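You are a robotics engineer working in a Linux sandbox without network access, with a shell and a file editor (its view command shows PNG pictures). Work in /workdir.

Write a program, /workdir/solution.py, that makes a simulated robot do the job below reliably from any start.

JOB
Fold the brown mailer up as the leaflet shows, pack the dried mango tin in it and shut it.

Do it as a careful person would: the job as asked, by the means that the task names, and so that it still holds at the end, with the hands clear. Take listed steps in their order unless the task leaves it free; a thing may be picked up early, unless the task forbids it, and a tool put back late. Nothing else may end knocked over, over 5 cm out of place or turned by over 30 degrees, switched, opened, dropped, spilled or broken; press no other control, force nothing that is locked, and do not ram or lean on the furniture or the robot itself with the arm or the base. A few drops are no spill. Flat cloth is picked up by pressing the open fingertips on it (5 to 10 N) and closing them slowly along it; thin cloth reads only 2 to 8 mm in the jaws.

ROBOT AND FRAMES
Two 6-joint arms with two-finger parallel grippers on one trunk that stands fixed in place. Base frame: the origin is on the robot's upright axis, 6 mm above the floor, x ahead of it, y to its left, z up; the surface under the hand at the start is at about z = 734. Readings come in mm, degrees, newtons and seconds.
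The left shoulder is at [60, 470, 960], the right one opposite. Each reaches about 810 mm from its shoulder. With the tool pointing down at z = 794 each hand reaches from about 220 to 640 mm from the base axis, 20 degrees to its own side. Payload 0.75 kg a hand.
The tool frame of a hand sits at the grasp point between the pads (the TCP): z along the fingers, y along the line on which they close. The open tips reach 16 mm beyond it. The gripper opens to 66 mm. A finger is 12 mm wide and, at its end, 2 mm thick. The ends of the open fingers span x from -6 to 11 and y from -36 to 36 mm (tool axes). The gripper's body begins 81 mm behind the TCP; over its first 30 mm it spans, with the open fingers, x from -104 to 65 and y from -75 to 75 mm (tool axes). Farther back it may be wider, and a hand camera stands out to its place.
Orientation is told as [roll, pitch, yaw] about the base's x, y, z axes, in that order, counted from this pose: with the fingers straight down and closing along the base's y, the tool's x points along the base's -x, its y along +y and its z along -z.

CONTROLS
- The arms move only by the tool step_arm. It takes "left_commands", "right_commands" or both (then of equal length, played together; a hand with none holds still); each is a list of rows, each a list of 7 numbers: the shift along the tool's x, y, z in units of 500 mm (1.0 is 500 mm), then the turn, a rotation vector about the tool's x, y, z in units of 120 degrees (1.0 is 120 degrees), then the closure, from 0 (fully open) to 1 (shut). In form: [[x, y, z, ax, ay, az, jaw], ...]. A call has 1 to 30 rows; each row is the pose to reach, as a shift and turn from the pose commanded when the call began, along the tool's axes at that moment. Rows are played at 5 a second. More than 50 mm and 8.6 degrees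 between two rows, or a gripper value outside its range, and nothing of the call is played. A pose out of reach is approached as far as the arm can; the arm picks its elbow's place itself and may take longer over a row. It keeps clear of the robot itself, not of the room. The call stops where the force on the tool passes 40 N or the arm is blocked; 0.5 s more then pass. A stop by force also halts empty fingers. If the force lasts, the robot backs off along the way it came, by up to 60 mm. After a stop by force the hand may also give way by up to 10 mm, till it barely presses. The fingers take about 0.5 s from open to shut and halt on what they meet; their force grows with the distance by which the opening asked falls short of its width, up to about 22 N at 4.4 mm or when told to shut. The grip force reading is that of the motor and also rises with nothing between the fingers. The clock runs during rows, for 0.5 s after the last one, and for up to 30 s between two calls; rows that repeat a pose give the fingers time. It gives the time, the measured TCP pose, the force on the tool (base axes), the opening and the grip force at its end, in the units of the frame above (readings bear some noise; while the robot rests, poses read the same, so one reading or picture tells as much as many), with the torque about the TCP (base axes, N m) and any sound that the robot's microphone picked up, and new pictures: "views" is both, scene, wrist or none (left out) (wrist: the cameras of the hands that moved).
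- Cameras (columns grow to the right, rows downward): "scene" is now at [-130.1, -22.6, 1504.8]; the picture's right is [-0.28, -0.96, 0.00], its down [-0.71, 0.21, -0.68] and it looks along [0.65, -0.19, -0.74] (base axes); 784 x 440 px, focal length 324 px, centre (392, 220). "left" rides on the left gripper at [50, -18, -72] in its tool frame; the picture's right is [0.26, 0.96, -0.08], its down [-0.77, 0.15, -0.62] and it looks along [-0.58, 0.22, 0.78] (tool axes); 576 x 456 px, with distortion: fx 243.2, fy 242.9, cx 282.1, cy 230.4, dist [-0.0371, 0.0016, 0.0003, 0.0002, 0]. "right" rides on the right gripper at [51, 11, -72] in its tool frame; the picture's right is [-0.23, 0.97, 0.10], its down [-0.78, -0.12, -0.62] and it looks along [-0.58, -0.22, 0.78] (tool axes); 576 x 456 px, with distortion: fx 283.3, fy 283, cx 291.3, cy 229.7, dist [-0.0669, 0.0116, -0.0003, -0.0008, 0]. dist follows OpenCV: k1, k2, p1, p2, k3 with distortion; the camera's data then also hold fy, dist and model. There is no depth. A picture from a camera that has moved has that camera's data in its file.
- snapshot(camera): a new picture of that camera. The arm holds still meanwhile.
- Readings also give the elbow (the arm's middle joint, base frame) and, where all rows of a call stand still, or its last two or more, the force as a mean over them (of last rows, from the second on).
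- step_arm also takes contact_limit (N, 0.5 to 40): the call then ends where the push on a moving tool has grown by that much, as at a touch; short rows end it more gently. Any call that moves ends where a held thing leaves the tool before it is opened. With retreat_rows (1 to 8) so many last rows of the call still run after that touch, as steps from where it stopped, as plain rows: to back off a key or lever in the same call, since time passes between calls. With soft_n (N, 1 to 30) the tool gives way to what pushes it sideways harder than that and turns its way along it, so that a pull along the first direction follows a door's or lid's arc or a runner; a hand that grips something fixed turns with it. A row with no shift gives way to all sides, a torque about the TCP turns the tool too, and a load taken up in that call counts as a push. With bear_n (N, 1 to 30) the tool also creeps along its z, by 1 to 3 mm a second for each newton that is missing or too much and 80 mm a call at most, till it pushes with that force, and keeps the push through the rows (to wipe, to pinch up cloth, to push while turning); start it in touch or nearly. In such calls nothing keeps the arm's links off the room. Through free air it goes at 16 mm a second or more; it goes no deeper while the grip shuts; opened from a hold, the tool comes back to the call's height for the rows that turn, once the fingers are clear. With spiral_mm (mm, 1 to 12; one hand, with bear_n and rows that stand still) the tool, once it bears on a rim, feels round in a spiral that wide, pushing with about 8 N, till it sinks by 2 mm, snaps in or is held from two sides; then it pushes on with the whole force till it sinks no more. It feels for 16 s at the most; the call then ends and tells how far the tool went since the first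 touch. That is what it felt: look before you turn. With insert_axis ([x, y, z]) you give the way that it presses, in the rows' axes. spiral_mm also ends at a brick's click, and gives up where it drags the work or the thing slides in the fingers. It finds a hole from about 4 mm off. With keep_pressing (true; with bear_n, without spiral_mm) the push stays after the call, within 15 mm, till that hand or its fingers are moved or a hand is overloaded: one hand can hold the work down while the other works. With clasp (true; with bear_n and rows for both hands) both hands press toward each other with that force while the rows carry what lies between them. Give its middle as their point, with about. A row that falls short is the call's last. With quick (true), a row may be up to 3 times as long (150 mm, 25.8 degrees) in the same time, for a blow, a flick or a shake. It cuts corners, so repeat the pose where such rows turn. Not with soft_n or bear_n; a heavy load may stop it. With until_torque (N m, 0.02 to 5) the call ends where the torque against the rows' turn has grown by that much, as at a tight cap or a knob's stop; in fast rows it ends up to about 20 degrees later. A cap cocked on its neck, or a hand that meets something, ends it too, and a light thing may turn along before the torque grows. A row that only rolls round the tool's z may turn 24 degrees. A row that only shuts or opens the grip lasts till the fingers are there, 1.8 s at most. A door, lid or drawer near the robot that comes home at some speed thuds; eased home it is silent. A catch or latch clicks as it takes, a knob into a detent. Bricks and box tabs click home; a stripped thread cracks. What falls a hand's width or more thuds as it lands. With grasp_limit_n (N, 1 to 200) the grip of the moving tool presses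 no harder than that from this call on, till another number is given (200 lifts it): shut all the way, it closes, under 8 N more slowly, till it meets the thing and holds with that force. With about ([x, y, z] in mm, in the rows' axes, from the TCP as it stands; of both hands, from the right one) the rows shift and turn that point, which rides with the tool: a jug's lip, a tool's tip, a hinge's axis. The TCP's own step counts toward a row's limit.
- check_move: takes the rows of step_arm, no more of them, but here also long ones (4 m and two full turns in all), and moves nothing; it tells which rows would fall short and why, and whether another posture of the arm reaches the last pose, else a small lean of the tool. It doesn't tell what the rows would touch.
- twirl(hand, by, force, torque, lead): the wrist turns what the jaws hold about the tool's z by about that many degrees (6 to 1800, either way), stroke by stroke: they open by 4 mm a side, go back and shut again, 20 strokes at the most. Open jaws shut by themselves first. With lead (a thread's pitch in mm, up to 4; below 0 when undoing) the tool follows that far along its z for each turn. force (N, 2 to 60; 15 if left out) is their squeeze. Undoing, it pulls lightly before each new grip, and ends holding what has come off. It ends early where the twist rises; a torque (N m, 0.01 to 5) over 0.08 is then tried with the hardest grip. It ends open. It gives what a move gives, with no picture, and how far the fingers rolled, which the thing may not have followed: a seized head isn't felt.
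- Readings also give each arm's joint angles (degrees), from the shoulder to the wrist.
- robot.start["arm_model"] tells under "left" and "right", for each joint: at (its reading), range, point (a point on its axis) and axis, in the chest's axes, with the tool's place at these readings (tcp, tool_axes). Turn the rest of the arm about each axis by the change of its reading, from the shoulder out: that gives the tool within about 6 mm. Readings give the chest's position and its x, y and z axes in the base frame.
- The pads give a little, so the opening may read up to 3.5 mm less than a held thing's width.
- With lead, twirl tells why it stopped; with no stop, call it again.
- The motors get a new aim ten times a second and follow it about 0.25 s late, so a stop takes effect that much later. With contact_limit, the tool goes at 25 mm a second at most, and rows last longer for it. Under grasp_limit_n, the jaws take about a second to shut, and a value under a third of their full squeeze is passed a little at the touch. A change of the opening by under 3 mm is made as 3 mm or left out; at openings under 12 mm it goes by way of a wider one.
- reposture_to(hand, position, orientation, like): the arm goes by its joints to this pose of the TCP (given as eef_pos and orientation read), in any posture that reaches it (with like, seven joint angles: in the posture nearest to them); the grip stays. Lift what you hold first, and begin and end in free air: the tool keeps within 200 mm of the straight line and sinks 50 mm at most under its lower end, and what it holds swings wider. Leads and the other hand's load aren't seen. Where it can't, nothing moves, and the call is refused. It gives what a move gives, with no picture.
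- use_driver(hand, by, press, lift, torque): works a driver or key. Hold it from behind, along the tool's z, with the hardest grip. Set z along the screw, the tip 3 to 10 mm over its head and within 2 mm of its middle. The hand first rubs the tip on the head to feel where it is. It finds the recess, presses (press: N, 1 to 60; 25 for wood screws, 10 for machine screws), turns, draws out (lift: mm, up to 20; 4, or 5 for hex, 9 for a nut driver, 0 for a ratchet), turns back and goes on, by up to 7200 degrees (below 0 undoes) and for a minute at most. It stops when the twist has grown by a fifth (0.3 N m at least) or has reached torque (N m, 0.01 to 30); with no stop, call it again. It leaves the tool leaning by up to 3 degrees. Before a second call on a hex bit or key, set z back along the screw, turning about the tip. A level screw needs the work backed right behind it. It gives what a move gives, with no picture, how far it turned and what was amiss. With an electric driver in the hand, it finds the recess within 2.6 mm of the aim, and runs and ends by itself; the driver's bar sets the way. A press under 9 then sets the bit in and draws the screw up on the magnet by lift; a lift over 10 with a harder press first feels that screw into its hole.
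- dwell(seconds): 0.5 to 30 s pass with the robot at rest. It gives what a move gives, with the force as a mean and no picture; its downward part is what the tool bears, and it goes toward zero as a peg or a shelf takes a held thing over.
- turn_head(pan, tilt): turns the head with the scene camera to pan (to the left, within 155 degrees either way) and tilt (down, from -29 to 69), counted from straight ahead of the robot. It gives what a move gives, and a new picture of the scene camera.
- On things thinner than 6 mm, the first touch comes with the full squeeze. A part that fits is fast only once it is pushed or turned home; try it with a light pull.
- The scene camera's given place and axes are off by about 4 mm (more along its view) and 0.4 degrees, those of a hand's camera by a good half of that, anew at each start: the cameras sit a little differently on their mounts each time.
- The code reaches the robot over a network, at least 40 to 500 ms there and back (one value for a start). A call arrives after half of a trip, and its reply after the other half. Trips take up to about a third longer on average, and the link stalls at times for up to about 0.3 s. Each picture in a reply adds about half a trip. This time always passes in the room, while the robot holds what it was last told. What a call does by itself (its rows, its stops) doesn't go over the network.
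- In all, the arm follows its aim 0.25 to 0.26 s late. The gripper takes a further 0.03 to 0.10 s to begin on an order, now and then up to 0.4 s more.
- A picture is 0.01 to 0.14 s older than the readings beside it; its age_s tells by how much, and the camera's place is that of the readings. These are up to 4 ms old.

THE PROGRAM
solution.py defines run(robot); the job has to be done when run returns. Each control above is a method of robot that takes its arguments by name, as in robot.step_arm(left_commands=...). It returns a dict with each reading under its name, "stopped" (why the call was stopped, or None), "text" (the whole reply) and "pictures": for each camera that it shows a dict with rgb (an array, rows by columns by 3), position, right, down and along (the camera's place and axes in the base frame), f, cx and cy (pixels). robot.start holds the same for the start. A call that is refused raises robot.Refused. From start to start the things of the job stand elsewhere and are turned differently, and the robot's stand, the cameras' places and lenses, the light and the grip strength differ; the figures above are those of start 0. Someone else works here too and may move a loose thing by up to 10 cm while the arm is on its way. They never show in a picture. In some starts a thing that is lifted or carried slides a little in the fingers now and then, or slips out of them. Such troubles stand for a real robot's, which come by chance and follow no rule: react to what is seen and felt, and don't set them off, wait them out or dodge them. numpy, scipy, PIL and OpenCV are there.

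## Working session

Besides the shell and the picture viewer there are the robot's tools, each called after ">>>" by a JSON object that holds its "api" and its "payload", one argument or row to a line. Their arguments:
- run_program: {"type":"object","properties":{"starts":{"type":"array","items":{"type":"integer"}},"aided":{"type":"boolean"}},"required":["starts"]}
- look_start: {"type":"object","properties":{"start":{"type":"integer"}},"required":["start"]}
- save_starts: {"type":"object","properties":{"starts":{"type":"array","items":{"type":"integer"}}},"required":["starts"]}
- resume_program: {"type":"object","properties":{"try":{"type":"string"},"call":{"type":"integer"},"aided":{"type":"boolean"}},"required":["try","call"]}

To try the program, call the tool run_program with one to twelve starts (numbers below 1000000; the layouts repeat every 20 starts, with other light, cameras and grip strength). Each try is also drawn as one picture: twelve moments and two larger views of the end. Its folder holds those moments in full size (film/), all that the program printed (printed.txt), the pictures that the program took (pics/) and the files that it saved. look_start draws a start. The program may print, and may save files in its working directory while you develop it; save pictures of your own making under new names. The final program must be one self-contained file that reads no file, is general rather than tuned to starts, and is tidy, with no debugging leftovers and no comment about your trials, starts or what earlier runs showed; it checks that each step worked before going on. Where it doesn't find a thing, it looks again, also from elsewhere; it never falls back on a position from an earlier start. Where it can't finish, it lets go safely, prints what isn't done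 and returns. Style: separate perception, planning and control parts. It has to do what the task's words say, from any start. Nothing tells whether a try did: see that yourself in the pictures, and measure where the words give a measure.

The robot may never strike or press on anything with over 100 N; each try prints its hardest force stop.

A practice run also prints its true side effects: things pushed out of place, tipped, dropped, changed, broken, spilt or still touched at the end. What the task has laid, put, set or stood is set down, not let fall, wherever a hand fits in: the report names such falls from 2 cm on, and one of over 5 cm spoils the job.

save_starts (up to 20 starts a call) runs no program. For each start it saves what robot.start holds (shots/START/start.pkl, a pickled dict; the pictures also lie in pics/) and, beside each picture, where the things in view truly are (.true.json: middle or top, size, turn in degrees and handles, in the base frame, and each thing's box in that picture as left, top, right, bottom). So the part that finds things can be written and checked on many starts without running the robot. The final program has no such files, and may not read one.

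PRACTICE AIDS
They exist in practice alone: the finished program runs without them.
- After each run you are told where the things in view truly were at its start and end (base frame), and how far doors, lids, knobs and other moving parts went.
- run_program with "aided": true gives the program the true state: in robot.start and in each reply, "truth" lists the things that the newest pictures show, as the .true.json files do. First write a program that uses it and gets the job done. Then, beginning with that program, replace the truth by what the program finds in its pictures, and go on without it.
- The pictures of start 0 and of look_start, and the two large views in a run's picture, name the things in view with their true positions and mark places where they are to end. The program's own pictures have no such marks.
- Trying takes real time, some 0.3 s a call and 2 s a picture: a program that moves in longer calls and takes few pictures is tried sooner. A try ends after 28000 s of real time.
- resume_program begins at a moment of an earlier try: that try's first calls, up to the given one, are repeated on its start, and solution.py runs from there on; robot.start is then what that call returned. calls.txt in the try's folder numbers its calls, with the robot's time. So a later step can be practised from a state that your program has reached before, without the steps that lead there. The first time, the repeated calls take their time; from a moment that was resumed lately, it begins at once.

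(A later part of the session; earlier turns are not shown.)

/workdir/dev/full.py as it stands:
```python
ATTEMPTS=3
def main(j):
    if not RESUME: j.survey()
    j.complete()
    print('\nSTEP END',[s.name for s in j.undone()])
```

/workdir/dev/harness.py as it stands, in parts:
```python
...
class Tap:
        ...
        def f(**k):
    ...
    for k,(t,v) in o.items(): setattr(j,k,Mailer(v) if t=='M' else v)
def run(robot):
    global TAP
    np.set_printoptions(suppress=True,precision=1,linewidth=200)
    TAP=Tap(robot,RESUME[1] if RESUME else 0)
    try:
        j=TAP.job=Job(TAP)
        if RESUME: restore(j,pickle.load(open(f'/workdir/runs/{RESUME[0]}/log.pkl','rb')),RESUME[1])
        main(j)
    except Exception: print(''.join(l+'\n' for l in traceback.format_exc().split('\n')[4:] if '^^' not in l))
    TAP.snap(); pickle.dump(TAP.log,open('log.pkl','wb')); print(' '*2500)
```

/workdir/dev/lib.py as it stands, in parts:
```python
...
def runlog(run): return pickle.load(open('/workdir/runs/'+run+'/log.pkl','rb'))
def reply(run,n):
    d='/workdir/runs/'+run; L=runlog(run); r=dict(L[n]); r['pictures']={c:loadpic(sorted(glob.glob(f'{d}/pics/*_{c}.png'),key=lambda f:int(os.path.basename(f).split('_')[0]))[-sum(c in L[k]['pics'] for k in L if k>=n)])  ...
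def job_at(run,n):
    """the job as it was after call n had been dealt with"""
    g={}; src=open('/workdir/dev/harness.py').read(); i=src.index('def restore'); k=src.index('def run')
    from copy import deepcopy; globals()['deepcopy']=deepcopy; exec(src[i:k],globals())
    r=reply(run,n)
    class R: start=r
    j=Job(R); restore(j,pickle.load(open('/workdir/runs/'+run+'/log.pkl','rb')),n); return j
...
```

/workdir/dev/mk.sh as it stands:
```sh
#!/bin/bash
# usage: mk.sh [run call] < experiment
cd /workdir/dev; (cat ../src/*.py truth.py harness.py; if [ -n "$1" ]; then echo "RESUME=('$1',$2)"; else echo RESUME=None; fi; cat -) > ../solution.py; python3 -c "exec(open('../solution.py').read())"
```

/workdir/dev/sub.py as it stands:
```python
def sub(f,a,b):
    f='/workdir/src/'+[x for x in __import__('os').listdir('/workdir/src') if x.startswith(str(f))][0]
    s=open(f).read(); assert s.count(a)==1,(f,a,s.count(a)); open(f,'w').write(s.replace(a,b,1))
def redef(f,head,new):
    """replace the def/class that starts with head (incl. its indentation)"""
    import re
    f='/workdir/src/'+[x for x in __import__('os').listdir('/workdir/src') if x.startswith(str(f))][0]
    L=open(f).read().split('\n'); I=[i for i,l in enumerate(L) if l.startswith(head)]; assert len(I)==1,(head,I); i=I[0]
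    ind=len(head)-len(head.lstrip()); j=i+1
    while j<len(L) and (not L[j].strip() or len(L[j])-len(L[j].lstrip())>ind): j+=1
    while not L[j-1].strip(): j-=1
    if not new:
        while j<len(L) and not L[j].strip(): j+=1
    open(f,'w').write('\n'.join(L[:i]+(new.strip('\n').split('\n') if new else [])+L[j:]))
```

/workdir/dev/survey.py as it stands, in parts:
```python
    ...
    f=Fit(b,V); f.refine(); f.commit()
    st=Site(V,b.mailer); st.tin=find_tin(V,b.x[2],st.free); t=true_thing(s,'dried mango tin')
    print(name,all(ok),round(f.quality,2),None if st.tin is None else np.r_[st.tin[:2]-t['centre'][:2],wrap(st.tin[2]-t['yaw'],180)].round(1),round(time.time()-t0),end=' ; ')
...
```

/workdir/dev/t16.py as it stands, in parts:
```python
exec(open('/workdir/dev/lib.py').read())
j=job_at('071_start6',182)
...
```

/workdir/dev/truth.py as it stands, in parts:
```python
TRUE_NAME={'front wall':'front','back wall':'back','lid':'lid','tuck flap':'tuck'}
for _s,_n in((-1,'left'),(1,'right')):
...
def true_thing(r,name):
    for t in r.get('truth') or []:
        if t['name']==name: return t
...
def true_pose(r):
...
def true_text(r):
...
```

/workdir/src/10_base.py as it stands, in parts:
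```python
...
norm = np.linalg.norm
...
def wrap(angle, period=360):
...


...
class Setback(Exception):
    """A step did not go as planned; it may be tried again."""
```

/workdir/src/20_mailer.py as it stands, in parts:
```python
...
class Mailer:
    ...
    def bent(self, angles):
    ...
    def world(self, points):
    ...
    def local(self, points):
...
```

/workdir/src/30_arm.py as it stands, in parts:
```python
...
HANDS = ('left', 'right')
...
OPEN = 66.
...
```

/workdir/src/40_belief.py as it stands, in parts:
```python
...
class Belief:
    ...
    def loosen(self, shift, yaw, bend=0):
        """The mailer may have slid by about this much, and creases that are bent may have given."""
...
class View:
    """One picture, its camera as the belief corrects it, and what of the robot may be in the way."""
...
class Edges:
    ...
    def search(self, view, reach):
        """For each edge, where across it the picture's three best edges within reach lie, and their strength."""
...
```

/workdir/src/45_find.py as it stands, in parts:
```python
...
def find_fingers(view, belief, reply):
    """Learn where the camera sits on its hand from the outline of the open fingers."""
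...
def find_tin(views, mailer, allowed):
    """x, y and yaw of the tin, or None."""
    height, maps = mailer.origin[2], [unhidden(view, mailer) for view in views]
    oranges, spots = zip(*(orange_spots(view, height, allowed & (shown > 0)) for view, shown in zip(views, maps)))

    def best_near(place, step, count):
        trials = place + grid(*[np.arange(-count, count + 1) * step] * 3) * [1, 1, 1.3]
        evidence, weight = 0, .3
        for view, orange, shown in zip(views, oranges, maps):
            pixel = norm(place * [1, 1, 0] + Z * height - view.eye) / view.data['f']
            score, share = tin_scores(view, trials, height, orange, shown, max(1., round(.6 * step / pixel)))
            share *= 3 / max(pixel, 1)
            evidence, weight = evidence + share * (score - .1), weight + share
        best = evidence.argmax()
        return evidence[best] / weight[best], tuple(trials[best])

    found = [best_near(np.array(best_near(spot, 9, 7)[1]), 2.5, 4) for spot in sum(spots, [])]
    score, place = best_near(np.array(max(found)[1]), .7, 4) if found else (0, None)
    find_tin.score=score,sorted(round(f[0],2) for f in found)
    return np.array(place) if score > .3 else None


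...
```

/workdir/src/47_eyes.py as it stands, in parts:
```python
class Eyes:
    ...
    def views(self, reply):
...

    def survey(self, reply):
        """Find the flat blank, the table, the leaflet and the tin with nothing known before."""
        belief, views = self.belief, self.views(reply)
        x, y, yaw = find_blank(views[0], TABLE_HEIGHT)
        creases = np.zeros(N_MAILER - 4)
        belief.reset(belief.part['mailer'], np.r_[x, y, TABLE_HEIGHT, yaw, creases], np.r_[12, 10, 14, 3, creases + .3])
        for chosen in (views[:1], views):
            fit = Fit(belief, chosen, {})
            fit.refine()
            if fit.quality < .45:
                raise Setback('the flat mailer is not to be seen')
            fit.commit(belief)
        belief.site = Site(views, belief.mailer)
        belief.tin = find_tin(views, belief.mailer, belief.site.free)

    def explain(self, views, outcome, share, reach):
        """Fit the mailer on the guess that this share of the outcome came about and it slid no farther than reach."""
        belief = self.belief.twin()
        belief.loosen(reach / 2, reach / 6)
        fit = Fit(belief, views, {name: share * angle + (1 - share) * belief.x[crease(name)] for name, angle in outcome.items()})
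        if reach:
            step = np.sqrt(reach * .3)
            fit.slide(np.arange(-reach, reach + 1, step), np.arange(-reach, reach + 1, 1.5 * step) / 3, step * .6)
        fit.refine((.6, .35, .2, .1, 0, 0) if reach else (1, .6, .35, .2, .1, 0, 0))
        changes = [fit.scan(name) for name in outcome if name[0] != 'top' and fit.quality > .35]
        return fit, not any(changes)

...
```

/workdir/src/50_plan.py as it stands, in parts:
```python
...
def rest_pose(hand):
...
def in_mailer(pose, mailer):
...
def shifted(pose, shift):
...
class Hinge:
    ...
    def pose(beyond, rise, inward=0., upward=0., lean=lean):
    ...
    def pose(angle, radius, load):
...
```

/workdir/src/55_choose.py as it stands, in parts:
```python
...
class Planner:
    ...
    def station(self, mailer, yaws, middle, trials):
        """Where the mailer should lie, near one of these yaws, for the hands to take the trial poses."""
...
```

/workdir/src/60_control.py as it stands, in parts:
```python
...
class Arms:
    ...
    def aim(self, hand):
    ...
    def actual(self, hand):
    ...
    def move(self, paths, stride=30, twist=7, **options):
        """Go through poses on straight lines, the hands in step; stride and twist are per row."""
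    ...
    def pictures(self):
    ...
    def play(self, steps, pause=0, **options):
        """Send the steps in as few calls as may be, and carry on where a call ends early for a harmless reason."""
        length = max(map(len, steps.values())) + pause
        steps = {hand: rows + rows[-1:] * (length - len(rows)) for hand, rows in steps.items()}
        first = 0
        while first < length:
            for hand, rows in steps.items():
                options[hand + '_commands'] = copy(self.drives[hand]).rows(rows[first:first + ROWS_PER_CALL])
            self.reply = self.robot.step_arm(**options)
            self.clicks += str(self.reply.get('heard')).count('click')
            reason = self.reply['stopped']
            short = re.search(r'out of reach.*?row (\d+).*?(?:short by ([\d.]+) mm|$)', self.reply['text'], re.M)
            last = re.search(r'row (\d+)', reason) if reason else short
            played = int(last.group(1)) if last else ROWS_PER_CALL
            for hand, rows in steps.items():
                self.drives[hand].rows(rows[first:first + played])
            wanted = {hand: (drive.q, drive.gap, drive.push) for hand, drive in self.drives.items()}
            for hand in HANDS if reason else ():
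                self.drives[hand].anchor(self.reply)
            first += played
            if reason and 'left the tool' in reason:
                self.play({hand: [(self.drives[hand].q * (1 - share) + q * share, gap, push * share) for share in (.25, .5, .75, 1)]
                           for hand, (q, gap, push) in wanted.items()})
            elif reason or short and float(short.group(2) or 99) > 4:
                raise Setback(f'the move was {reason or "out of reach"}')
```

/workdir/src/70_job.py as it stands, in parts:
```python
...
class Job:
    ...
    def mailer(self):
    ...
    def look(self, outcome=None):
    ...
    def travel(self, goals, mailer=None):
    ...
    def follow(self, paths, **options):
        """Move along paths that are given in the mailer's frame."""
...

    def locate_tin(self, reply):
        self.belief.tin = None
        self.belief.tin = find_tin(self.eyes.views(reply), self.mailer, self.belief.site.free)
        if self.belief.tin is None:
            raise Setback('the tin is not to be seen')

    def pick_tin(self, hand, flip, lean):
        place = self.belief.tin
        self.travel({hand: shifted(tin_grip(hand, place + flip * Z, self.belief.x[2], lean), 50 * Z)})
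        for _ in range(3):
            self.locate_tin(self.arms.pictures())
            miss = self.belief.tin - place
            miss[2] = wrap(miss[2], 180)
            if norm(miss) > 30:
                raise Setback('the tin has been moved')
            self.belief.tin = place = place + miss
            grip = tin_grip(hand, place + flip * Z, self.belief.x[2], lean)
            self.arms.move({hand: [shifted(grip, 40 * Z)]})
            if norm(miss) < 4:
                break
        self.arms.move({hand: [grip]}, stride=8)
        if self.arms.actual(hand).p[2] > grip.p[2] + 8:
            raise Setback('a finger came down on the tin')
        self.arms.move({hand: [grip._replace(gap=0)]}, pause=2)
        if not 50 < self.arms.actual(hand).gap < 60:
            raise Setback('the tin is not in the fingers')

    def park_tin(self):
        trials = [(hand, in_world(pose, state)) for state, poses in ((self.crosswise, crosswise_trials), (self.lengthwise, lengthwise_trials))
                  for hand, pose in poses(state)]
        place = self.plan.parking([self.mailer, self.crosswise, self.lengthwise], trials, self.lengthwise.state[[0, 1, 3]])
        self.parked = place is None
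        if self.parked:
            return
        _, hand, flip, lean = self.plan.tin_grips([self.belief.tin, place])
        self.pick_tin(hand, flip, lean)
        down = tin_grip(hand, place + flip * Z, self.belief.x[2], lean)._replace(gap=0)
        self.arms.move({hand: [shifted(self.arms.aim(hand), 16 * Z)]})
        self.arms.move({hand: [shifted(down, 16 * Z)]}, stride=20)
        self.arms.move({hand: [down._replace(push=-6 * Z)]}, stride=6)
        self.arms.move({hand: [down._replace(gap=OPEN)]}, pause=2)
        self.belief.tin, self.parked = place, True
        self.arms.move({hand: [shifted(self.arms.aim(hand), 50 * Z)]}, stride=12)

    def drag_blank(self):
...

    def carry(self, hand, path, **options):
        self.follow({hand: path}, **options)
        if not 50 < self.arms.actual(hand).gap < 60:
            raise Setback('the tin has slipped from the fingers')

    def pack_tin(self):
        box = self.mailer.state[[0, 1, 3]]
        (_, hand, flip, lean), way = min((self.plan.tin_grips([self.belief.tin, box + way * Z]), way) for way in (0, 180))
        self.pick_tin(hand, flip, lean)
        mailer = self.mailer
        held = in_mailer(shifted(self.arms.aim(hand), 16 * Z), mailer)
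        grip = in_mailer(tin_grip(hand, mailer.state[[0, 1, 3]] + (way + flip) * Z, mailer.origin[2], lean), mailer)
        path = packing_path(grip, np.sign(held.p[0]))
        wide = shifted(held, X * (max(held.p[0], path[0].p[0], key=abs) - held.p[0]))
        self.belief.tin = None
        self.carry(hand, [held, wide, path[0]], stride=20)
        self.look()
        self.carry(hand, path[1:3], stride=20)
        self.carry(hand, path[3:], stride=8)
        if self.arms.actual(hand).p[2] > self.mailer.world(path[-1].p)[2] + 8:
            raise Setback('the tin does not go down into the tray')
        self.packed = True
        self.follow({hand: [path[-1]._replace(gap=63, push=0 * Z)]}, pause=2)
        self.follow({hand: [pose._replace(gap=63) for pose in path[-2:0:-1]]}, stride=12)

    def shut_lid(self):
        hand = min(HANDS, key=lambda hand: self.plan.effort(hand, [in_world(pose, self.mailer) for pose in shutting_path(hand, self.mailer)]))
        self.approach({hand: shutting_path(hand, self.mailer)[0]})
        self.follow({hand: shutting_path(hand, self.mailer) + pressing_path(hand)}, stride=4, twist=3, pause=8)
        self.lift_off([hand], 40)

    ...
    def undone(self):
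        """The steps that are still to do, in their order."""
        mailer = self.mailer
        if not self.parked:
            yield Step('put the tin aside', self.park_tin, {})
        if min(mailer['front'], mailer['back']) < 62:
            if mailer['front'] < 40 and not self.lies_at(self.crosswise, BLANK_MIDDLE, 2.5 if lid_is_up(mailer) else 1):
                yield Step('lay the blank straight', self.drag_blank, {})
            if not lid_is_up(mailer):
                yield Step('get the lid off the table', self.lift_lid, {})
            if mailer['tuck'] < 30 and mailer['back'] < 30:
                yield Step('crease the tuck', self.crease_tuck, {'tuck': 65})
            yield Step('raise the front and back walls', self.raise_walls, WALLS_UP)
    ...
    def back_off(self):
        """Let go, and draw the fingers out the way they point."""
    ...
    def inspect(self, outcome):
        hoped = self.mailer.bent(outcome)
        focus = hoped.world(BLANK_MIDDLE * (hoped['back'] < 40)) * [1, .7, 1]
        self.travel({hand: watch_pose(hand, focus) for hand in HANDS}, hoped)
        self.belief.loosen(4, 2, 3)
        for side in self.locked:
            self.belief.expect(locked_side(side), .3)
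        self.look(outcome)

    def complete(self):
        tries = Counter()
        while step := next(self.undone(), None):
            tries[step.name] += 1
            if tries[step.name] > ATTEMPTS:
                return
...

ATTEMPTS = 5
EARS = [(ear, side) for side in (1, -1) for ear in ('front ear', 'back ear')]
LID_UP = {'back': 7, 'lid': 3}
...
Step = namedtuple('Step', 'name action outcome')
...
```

```bash
cd /workdir && nproc && cat > dev/t20.py <<'E'
# tin finding on logged pictures
import os; os.environ['OMP_NUM_THREADS']=os.environ['OPENBLAS_NUM_THREADS']='1'
exec(open('/workdir/dev/lib.py').read())
from multiprocessing import Pool
def one(a):
    run,n=a
    j=job_at(run,n); r=reply(run,n); j.belief.tin=None; vs=[View(c,r,j.belief) for c in ('scene',)+HANDS]
    t=true_thing(r,'dried mango tin'); t0=time.time()
    p=find_tin(vs,j.mailer,j.belief.site.free)
    e=None if p is None or not t else np.r_[p[:2]-t['centre'][:2],wrap(p[2]-t['yaw'],180)]
    return run,n,bool(t),e,getattr(find_tin,'score',(0,0)),time.time()-t0,p
jobs=[]
for run in sys.argv[2:]:
    L=runlog(run); ns=[n for n in L if len(L[n]['pics'])==3 and n>3 and 'state' in L[n]]
    jobs+=[(run,n) for n in ns[:3]+ns[3::int(sys.argv[1])]+ns[-2:]]
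R=Pool(os.cpu_count()).map(one,jobs)
bad=[r for r in R if r[3] is None or norm(r[3])>9]
for r in bad: print(*r[:5],r[6])
good=[r for r in R if not(r[3] is None or norm(r[3])>9)]
print(len(R),len(bad),'rms',np.sqrt(np.mean([r[3]**2 for r in good],0)),'min scores',np.sort([r[4][0] for r in good])[:8],'time',np.mean([r[5] for r in R]))
E
python3 dev/t20.py 6 071_start1 071_start5 071_start6 071_start7 070_start2 070_start3 070_start4 064_start0 2>&1 | tail -30 | cut -c1-220
```

```text
2
071_start5 61 True None (np.float64(0.0684668395013559), [np.float64(0.04), np.float64(0.04), np.float64(0.09), np.float64(0.09)]) None
071_start5 94 True [-18.3  -59.3  -68.49] (np.float64(0.40598481672563086), [np.float64(-0.01), np.float64(0.0), np.float64(0.01), np.float64(0.01), np.float64(0.06), np.float64(0.06), np.float64(0.12), np.float64(0.16),
071_start5 127 True [-20.5 -52.8 -69.4] (np.float64(0.34275632156013214), [np.float64(-0.08), np.float64(-0.01), np.float64(0.0), np.float64(0.0), np.float64(-0.0), np.float64(0.03), np.float64(0.03), np.float64(0.17), n
071_start5 162 True [-18.2  -66.7  -68.49] (np.float64(0.3340350653012371), [np.float64(-0.05), np.float64(0.0), np.float64(0.02), np.float64(0.02), np.float64(0.03), np.float64(0.04), np.float64(0.13), np.float64(0.14),
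071_start5 199 True [36.1  -1.5  -2.45] (np.float64(0.3442771814659013), [np.float64(-0.07), np.float64(-0.07), np.float64(0.02), np.float64(0.02), np.float64(0.02), np.float64(0.11), np.float64(0.11), np.float64(0.13), 
071_start5 230 True [ 1.3  -5.6  -8.95] (np.float64(0.3619448332511595), [np.float64(0.06), np.float64(0.08), np.float64(0.15), np.float64(0.16), np.float64(0.2), np.float64(0.24), np.float64(0.35)]) [ 553.3  -308.6   -1
071_start5 246 True [ 8.4   2.8  -4.79] (np.float64(0.3468529548611956), [np.float64(-0.07), np.float64(-0.07), np.float64(-0.06), np.float64(0.01), np.float64(0.02), np.float64(0.07), np.float64(0.08), np.float64(0.14),
071_start6 17 True None (np.float64(0.14770755073214165), [np.float64(0.02), np.float64(0.14)]) None
071_start6 23 True [  2.8  -11.6   -1.44] (np.float64(0.6665876987895961), [np.float64(0.08), np.float64(0.16), np.float64(0.66), np.float64(0.66)]) [ 503.8  -308.6   -37.44]
071_start6 47 True [  6.5  -21.    -3.26] (np.float64(0.6046178682427923), [np.float64(0.02), np.float64(0.03), np.float64(0.06), np.float64(0.51), np.float64(0.6), np.float64(0.61)]) [ 507.5  -318.    -39.26]
071_start6 70 True [ 69.   -59.8  -32.38] (np.float64(0.4560869028075964), [np.float64(0.12), np.float64(0.39), np.float64(0.4)]) [ 570.   -356.8   -68.38]
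071_start6 138 True [ -1.7  -10.    -3.17] (np.float64(0.5315730025334281), [np.float64(-0.02), np.float64(-0.0), np.float64(0.0), np.float64(0.02), np.float64(0.02), np.float64(0.21), np.float64(0.53)]) [ 499.3  -306.  
071_start6 170 True [-24.8  -38.2  -41.65] (np.float64(0.3667841319811931), [np.float64(-0.02), np.float64(-0.0), np.float64(0.01), np.float64(0.02), np.float64(0.02), np.float64(0.02), np.float64(0.08), np.float64(0.12)
071_start6 210 True [-0.8  -7.   -5.64] (np.float64(0.41608084276358037), [np.float64(0.02), np.float64(0.03), np.float64(0.04), np.float64(0.05), np.float64(0.06), np.float64(0.07), np.float64(0.07), np.float64(0.08), n
071_start7 15 True [ 4.   -8.3  -0.57] (np.float64(0.7050391438932266), [np.float64(0.03), np.float64(0.09), np.float64(0.17), np.float64(0.7), np.float64(0.7)]) [ 408.   -474.3     1.43]
071_start7 17 True [ 5.3  -9.   -0.57] (np.float64(0.6693833293219348), [np.float64(0.07), np.float64(0.14), np.float64(0.65)]) [ 409.3  -475.      1.43]
071_start7 23 True [ 5.2  -8.4  -0.57] (np.float64(0.7308951353063895), [np.float64(-0.02), np.float64(0.13), np.float64(0.72), np.float64(0.72)]) [ 409.2  -474.4     1.43]
070_start2 17 True None (np.float64(0.2827456863249087), [np.float64(0.0), np.float64(0.17), np.float64(0.27)]) None
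070_start2 104 True [-36.8  -45.2  -72.41] (np.float64(0.3570180450534429), [np.float64(0.02), np.float64(0.06), np.float64(0.08), np.float64(0.1), np.float64(0.35), np.float64(0.35)]) [ 513.2  -290.2   -59.41]
070_start2 126 True [-0.2   6.8   7.67] (np.float64(0.4505728955491918), [np.float64(0.04), np.float64(0.06), np.float64(0.11), np.float64(0.12), np.float64(0.12), np.float64(0.4), np.float64(0.44)]) [ 549.8  -238.2    2
070_start3 15 True [ 60.7  -24.8   72.88] (np.float64(0.4321645100408162), [np.float64(0.11), np.float64(0.13), np.float64(0.19), np.float64(0.43)]) [ 633.7  -295.8   -55.12]
070_start3 17 True [ 13.5  -18.3   -2.86] (np.float64(0.5124110212208683), [np.float64(0.01), np.float64(0.04), np.float64(0.07), np.float64(0.07), np.float64(0.11), np.float64(0.4), np.float64(0.51)]) [ 586.5  -289.3   
070_start3 44 True None (np.float64(0.147264362986801), [np.float64(0.0), np.float64(0.05), np.float64(0.05), np.float64(0.09), np.float64(0.14)]) None
070_start3 77 True [ -5.   -66.4   70.54] (np.float64(0.3173065512320727), [np.float64(0.03), np.float64(0.04), np.float64(0.06), np.float64(0.09), np.float64(0.11), np.float64(0.12), np.float64(0.12), np.float64(0.29), 
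070_start3 110 True [  3.6  -54.4   75.22] (np.float64(0.3607802588791768), [np.float64(0.0), np.float64(-0.0), np.float64(0.0), np.float64(-0.0), np.float64(0.01), np.float64(0.03), np.float64(0.09), np.float64(0.36), n
070_start3 124 True None (np.float64(0.1208124654830307), [np.float64(0.07), np.float64(0.1), np.float64(0.12), np.float64(0.12), np.float64(0.13), np.float64(0.14), np.float64(0.15), np.float64(0.16), np.float64(0.16)])
070_start3 132 True [ 13.2  -53.6   77.43] (np.float64(0.3417239719261907), [np.float64(0.0), np.float64(0.0), np.float64(0.0), np.float64(0.0), np.float64(0.04), np.float64(0.05), np.float64(0.06), np.float64(0.34), np.
064_start0 255 True [-33.1  -63.6   73.58] (np.float64(0.4839928154712683), [np.float64(0.06), np.float64(0.07), np.float64(0.2), np.float64(0.24), np.float64(0.44)]) [ 470.9  -431.6   -82.42]
064_start0 257 True [-4.   -8.5   0.31] (np.float64(0.38524521693034564), [np.float64(0.05), np.float64(0.06), np.float64(0.06), np.float64(0.11), np.float64(0.37), np.float64(0.38), np.float64(0.38)]) [ 500.   -376.5   
73 34 rms [3.9  4.48 1.61] min scores [0.36 0.4  0.43 0.45 0.47 0.48 0.51 0.52] time 1.307514595658812
```

```bash
cd /workdir && python3 - <<'E'
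s=open('dev/t20.py').read()
i=s.index('jobs=[]')
s=s[:i]+'''jobs=[]
for run in sys.argv[1:]:
    L=runlog(run)
    for n in L:
        t=true_thing(L[n],'dried mango tin')
        if len(L[n]['pics'])==3 and n>1 and 'state' in L[n] and t and L[n]['state'][0]['site']:
            if min(norm(np.subtract(L[n][h+'_eef_pos'],t['centre'])) for h in HANDS)<70 or all(norm(L[n][h+'_eef_pos']-rest_pose(h).p)<40 for h in HANDS): jobs.append((run,n))
R=Pool(os.cpu_count()).map(one,jobs)
for r in R: print(r[0],r[1],r[3],'%.2f'%r[4][0],np.array(r[4][1])[-4:])
'''
open('dev/t20.py','w').write(s)
E
python3 dev/t20.py 071_start1 071_start5 071_start6 071_start7 070_start2 070_start3 070_start4 065_start0 025_start10 025_start11 025_start8 036_start0 2>&1 | tail -50 | cut -c1-120
```

```text
071_start1 3 [2.8  5.5  0.72] 0.65 [0.12 0.62 0.63 0.63]
071_start1 5 [-0.5   3.8  -0.19] 0.62 [0.16 0.6  0.61 0.62]
071_start1 7 [-1.5   3.6  -0.19] 0.62 [0.16 0.63 0.63 0.63]
071_start5 3 [4.3 2.8 0.2] 0.76 [0.3  0.74 0.76 0.76]
071_start5 10 [-0.5   5.   -0.71] 0.56 [0.65 0.65 0.65 0.65]
071_start5 12 [-0.9   6.1  -0.71] 0.51 [0.18 0.59 0.62 0.64]
071_start5 14 [-1.1   6.3  -0.71] 0.51 [0.6  0.62 0.62 0.64]
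071_start5 243 [-0.9   4.2   0.41] 0.61 [0.17 0.19 0.69 0.69]
071_start6 3 [ 3.5  -0.3   0.07] 0.70 [0.68 0.68 0.7 ]
071_start6 5 [ 0.3   4.1  -0.32] 0.53 [0.45 0.62 0.63]
071_start7 3 [ 5.6  -4.2  -0.26] 0.75 [0.72 0.74 0.74]
071_start7 5 [ 5.2  -6.5  -0.26] 0.64 [0.67 0.68 0.7 ]
070_start2 3 [ 1.1 -0.7 -0.9] 0.67 [0.15 0.65 0.66 0.66]
070_start2 5 [5.2  1.   0.01] 0.64 [0.62 0.64 0.64]
070_start3 3 [ 5.8  -2.3   0.19] 0.70 [0.63 0.7  0.7  0.71]
070_start3 5 [ 5.2  -3.3   0.19] 0.65 [0.59 0.59 0.65]
070_start4 3 [ 4.8   2.   -0.15] 0.67 [0.66 0.66 0.66]
070_start4 5 [ 1.2  -1.   -0.15] 0.47 [0.52 0.53 0.53 0.54]
065_start0 260 [-5.8  -2.8   0.31] 0.55 [0.12 0.6  0.61 0.64]
065_start0 262 [-5.4  -2.7   0.31] 0.53 [0.12 0.6  0.6  0.6 ]
065_start0 267 None 0.19 [0.09 0.09 0.16 0.18]
036_start0 3 [ 3.5  -2.5   0.31] 0.72 [0.7  0.71 0.72]
036_start0 5 [-0.3  -2.3   0.31] 0.57 [0.61 0.62 0.63]
```

```bash
cd /workdir && python3 - <<'E'
exec(open('/workdir/dev/sub.py').read())
sub('45','''    find_tin.score=score,sorted(round(f[0],2) for f in found)
    return np.array(place) if score > .3 else None''','''    return np.array(place) if score > .38 else None''')
sub('60','''            self.reply = self.robot.step_arm(**options)
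''','''            try:
                self.reply = self.robot.step_arm(**options)
            except self.robot.Refused as refusal:
                raise Setback(f'a move was refused ({refusal})') from refusal
''')
redef('70','    def survey','''    def search(self, find):
        """With the hands drawn back, look from one viewpoint after another till find succeeds on the pictures."""
        for k, (pan, tilt, ahead) in enumerate(VIEWPOINTS, 1):
            self.travel({hand: shifted(rest_pose(hand), ahead * X) for hand in HANDS})
            self.robot.turn_head(pan=pan, tilt=tilt)
            try:
                return find(self.arms.pictures())
            except Setback:
                if k == len(VIEWPOINTS):
                    raise
            finally:
                if pan:
                    self.robot.turn_head(pan=0, tilt=VIEWPOINTS[0][1])

    def survey(self):
        for hand in HANDS:
            find_fingers(View(hand, self.robot.start, self.belief), self.belief, self.robot.start)
        self.search(self.eyes.survey)
        self.crosswise = self.plan.station(self.mailer, (0, 180), (0, 65, 0), crosswise_trials)
        walled = self.mailer.bent({'front': 88, 'back': 88, 'lid': -25, 'tuck': 60})
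        self.lengthwise = self.plan.station(walled, (-90,), (0, 0, 0), lengthwise_trials)
''')
redef('70','    def locate_tin','''    def find_tin(self):
        self.search(self.eyes.locate_tin)
        self.packed = norm(self.belief.tin[:2] - self.mailer.origin[:2]) < 40
''')
sub('70','self.locate_tin(self.arms.pictures())','self.eyes.locate_tin(self.arms.pictures())')
sub('47','''    def explain(''','''    def locate_tin(self, reply):
        self.belief.tin = None
        self.belief.tin = find_tin(self.views(reply), self.belief.mailer, self.belief.site.free)
        if self.belief.tin is None:
            raise Setback('the tin is not to be seen')

    def explain(''')
sub('70','''        if not 50 < self.arms.actual(hand).gap < 60:
            raise Setback('the tin is not in the fingers')
''','''        if not self.holds_tin(hand):
            raise Setback('the tin is not in the fingers')

    def holds_tin(self, hand):
        return self.arms.aim(hand).gap < 50 < self.arms.actual(hand).gap < 60
''')
redef('70','    def carry','''    def carry(self, hand, path, **options):
        self.follow({hand: path}, **options)
        if not self.holds_tin(hand):
            raise Setback('the tin has slipped from the fingers')
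''')
sub('70','''        self.carry(hand, [held, wide, path[0]], stride=20)
        self.look()
        self.carry(hand, path[1:3], stride=20)
        self.carry(hand, path[3:], stride=8)
        if self.arms.actual(hand).p[2] > self.mailer.world(path[-1].p)[2] + 8:
            raise Setback('the tin does not go down into the tray')
        self.packed = True
''','''        try:
            self.carry(hand, [held, wide, path[0]], stride=20)
            self.look()
            self.carry(hand, path[1:3], stride=20)
            self.carry(hand, path[3:], stride=8)
            if self.arms.actual(hand).p[2] > self.mailer.world(path[-1].p)[2] + 8:
                raise Setback('the tin does not go down into the tray')
        except Setback:
            if 50 < self.arms.actual(hand).gap < 60:
                inside = abs(self.mailer.local(self.arms.actual(hand).p)[0]) < 100
                self.carry(hand, path[2 * inside::-1], stride=12)
                self.set_tin_down(hand, shifted(self.arms.aim(hand), -16 * Z))
            raise
        self.packed = True
''')
sub('70','''        self.arms.move({hand: [shifted(self.arms.aim(hand), 16 * Z)]})
        self.arms.move({hand: [shifted(down, 16 * Z)]}, stride=20)
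        self.arms.move({hand: [down._replace(push=-6 * Z)]}, stride=6)
        self.arms.move({hand: [down._replace(gap=OPEN)]}, pause=2)
        self.belief.tin, self.parked = place, True
        self.arms.move({hand: [shifted(self.arms.aim(hand), 50 * Z)]}, stride=12)
''','''        self.belief.tin = None
        self.carry(hand, [in_mailer(shifted(pose, 16 * Z), self.mailer) for pose in (self.arms.aim(hand), down)], stride=20)
        self.set_tin_down(hand, down)
        self.belief.tin, self.parked = place, True

    def set_tin_down(self, hand, pose):
        self.arms.move({hand: [pose._replace(push=-6 * Z)]}, stride=6)
        self.arms.move({hand: [pose._replace(gap=OPEN)]}, pause=2)
        self.arms.move({hand: [shifted(self.arms.aim(hand), 50 * Z)]}, stride=12)
''')
sub('70','''        if not self.parked:
            yield''','''        if self.belief.tin is None and not self.packed:
            yield Step('find the tin', self.find_tin, {})
        if not self.parked:
            yield''')
sub('70','''        self.look(outcome)

    def complete''','''        try:
            self.look(outcome)
        except Setback:
            self.belief.loosen(10, 5, 8)
            self.search(partial(self.eyes.track, outcome=outcome))

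    def complete''')
sub('70','''ATTEMPTS = 5
''','''ATTEMPTS = 8
VIEWPOINTS = [(0, 52, 0), (-25, 48, 90), (25, 48, -30), (0, 60, 160)]
''')
open('src/80_run.py','w').write('''def run(robot):
    job = Job(robot)
    try:
        job.survey()
        job.complete()
    except Setback as setback:
        print(f'Giving up: {setback}.')
        job.back_off()
    with suppress(Setback):
        job.travel({hand: rest_pose(hand) for hand in HANDS})
    undone = [step.name for step in job.undone()] if job.belief.site else ['find the mailer, and all that follows']
    print('Not done: ' + '; '.join(undone) + '.' if undone else 'The mailer is folded, packed and shut.')
''')
E
grep -n "left the tool" runs/071_start*/printed.txt | head -8 | cut -c1-250
```

```text
(no output)
```

```bash
cd /workdir && sed -i 's/ATTEMPTS=3/ATTEMPTS=5/' dev/full.py && dev/mk.sh < dev/full.py
```

```text
(no output)
```

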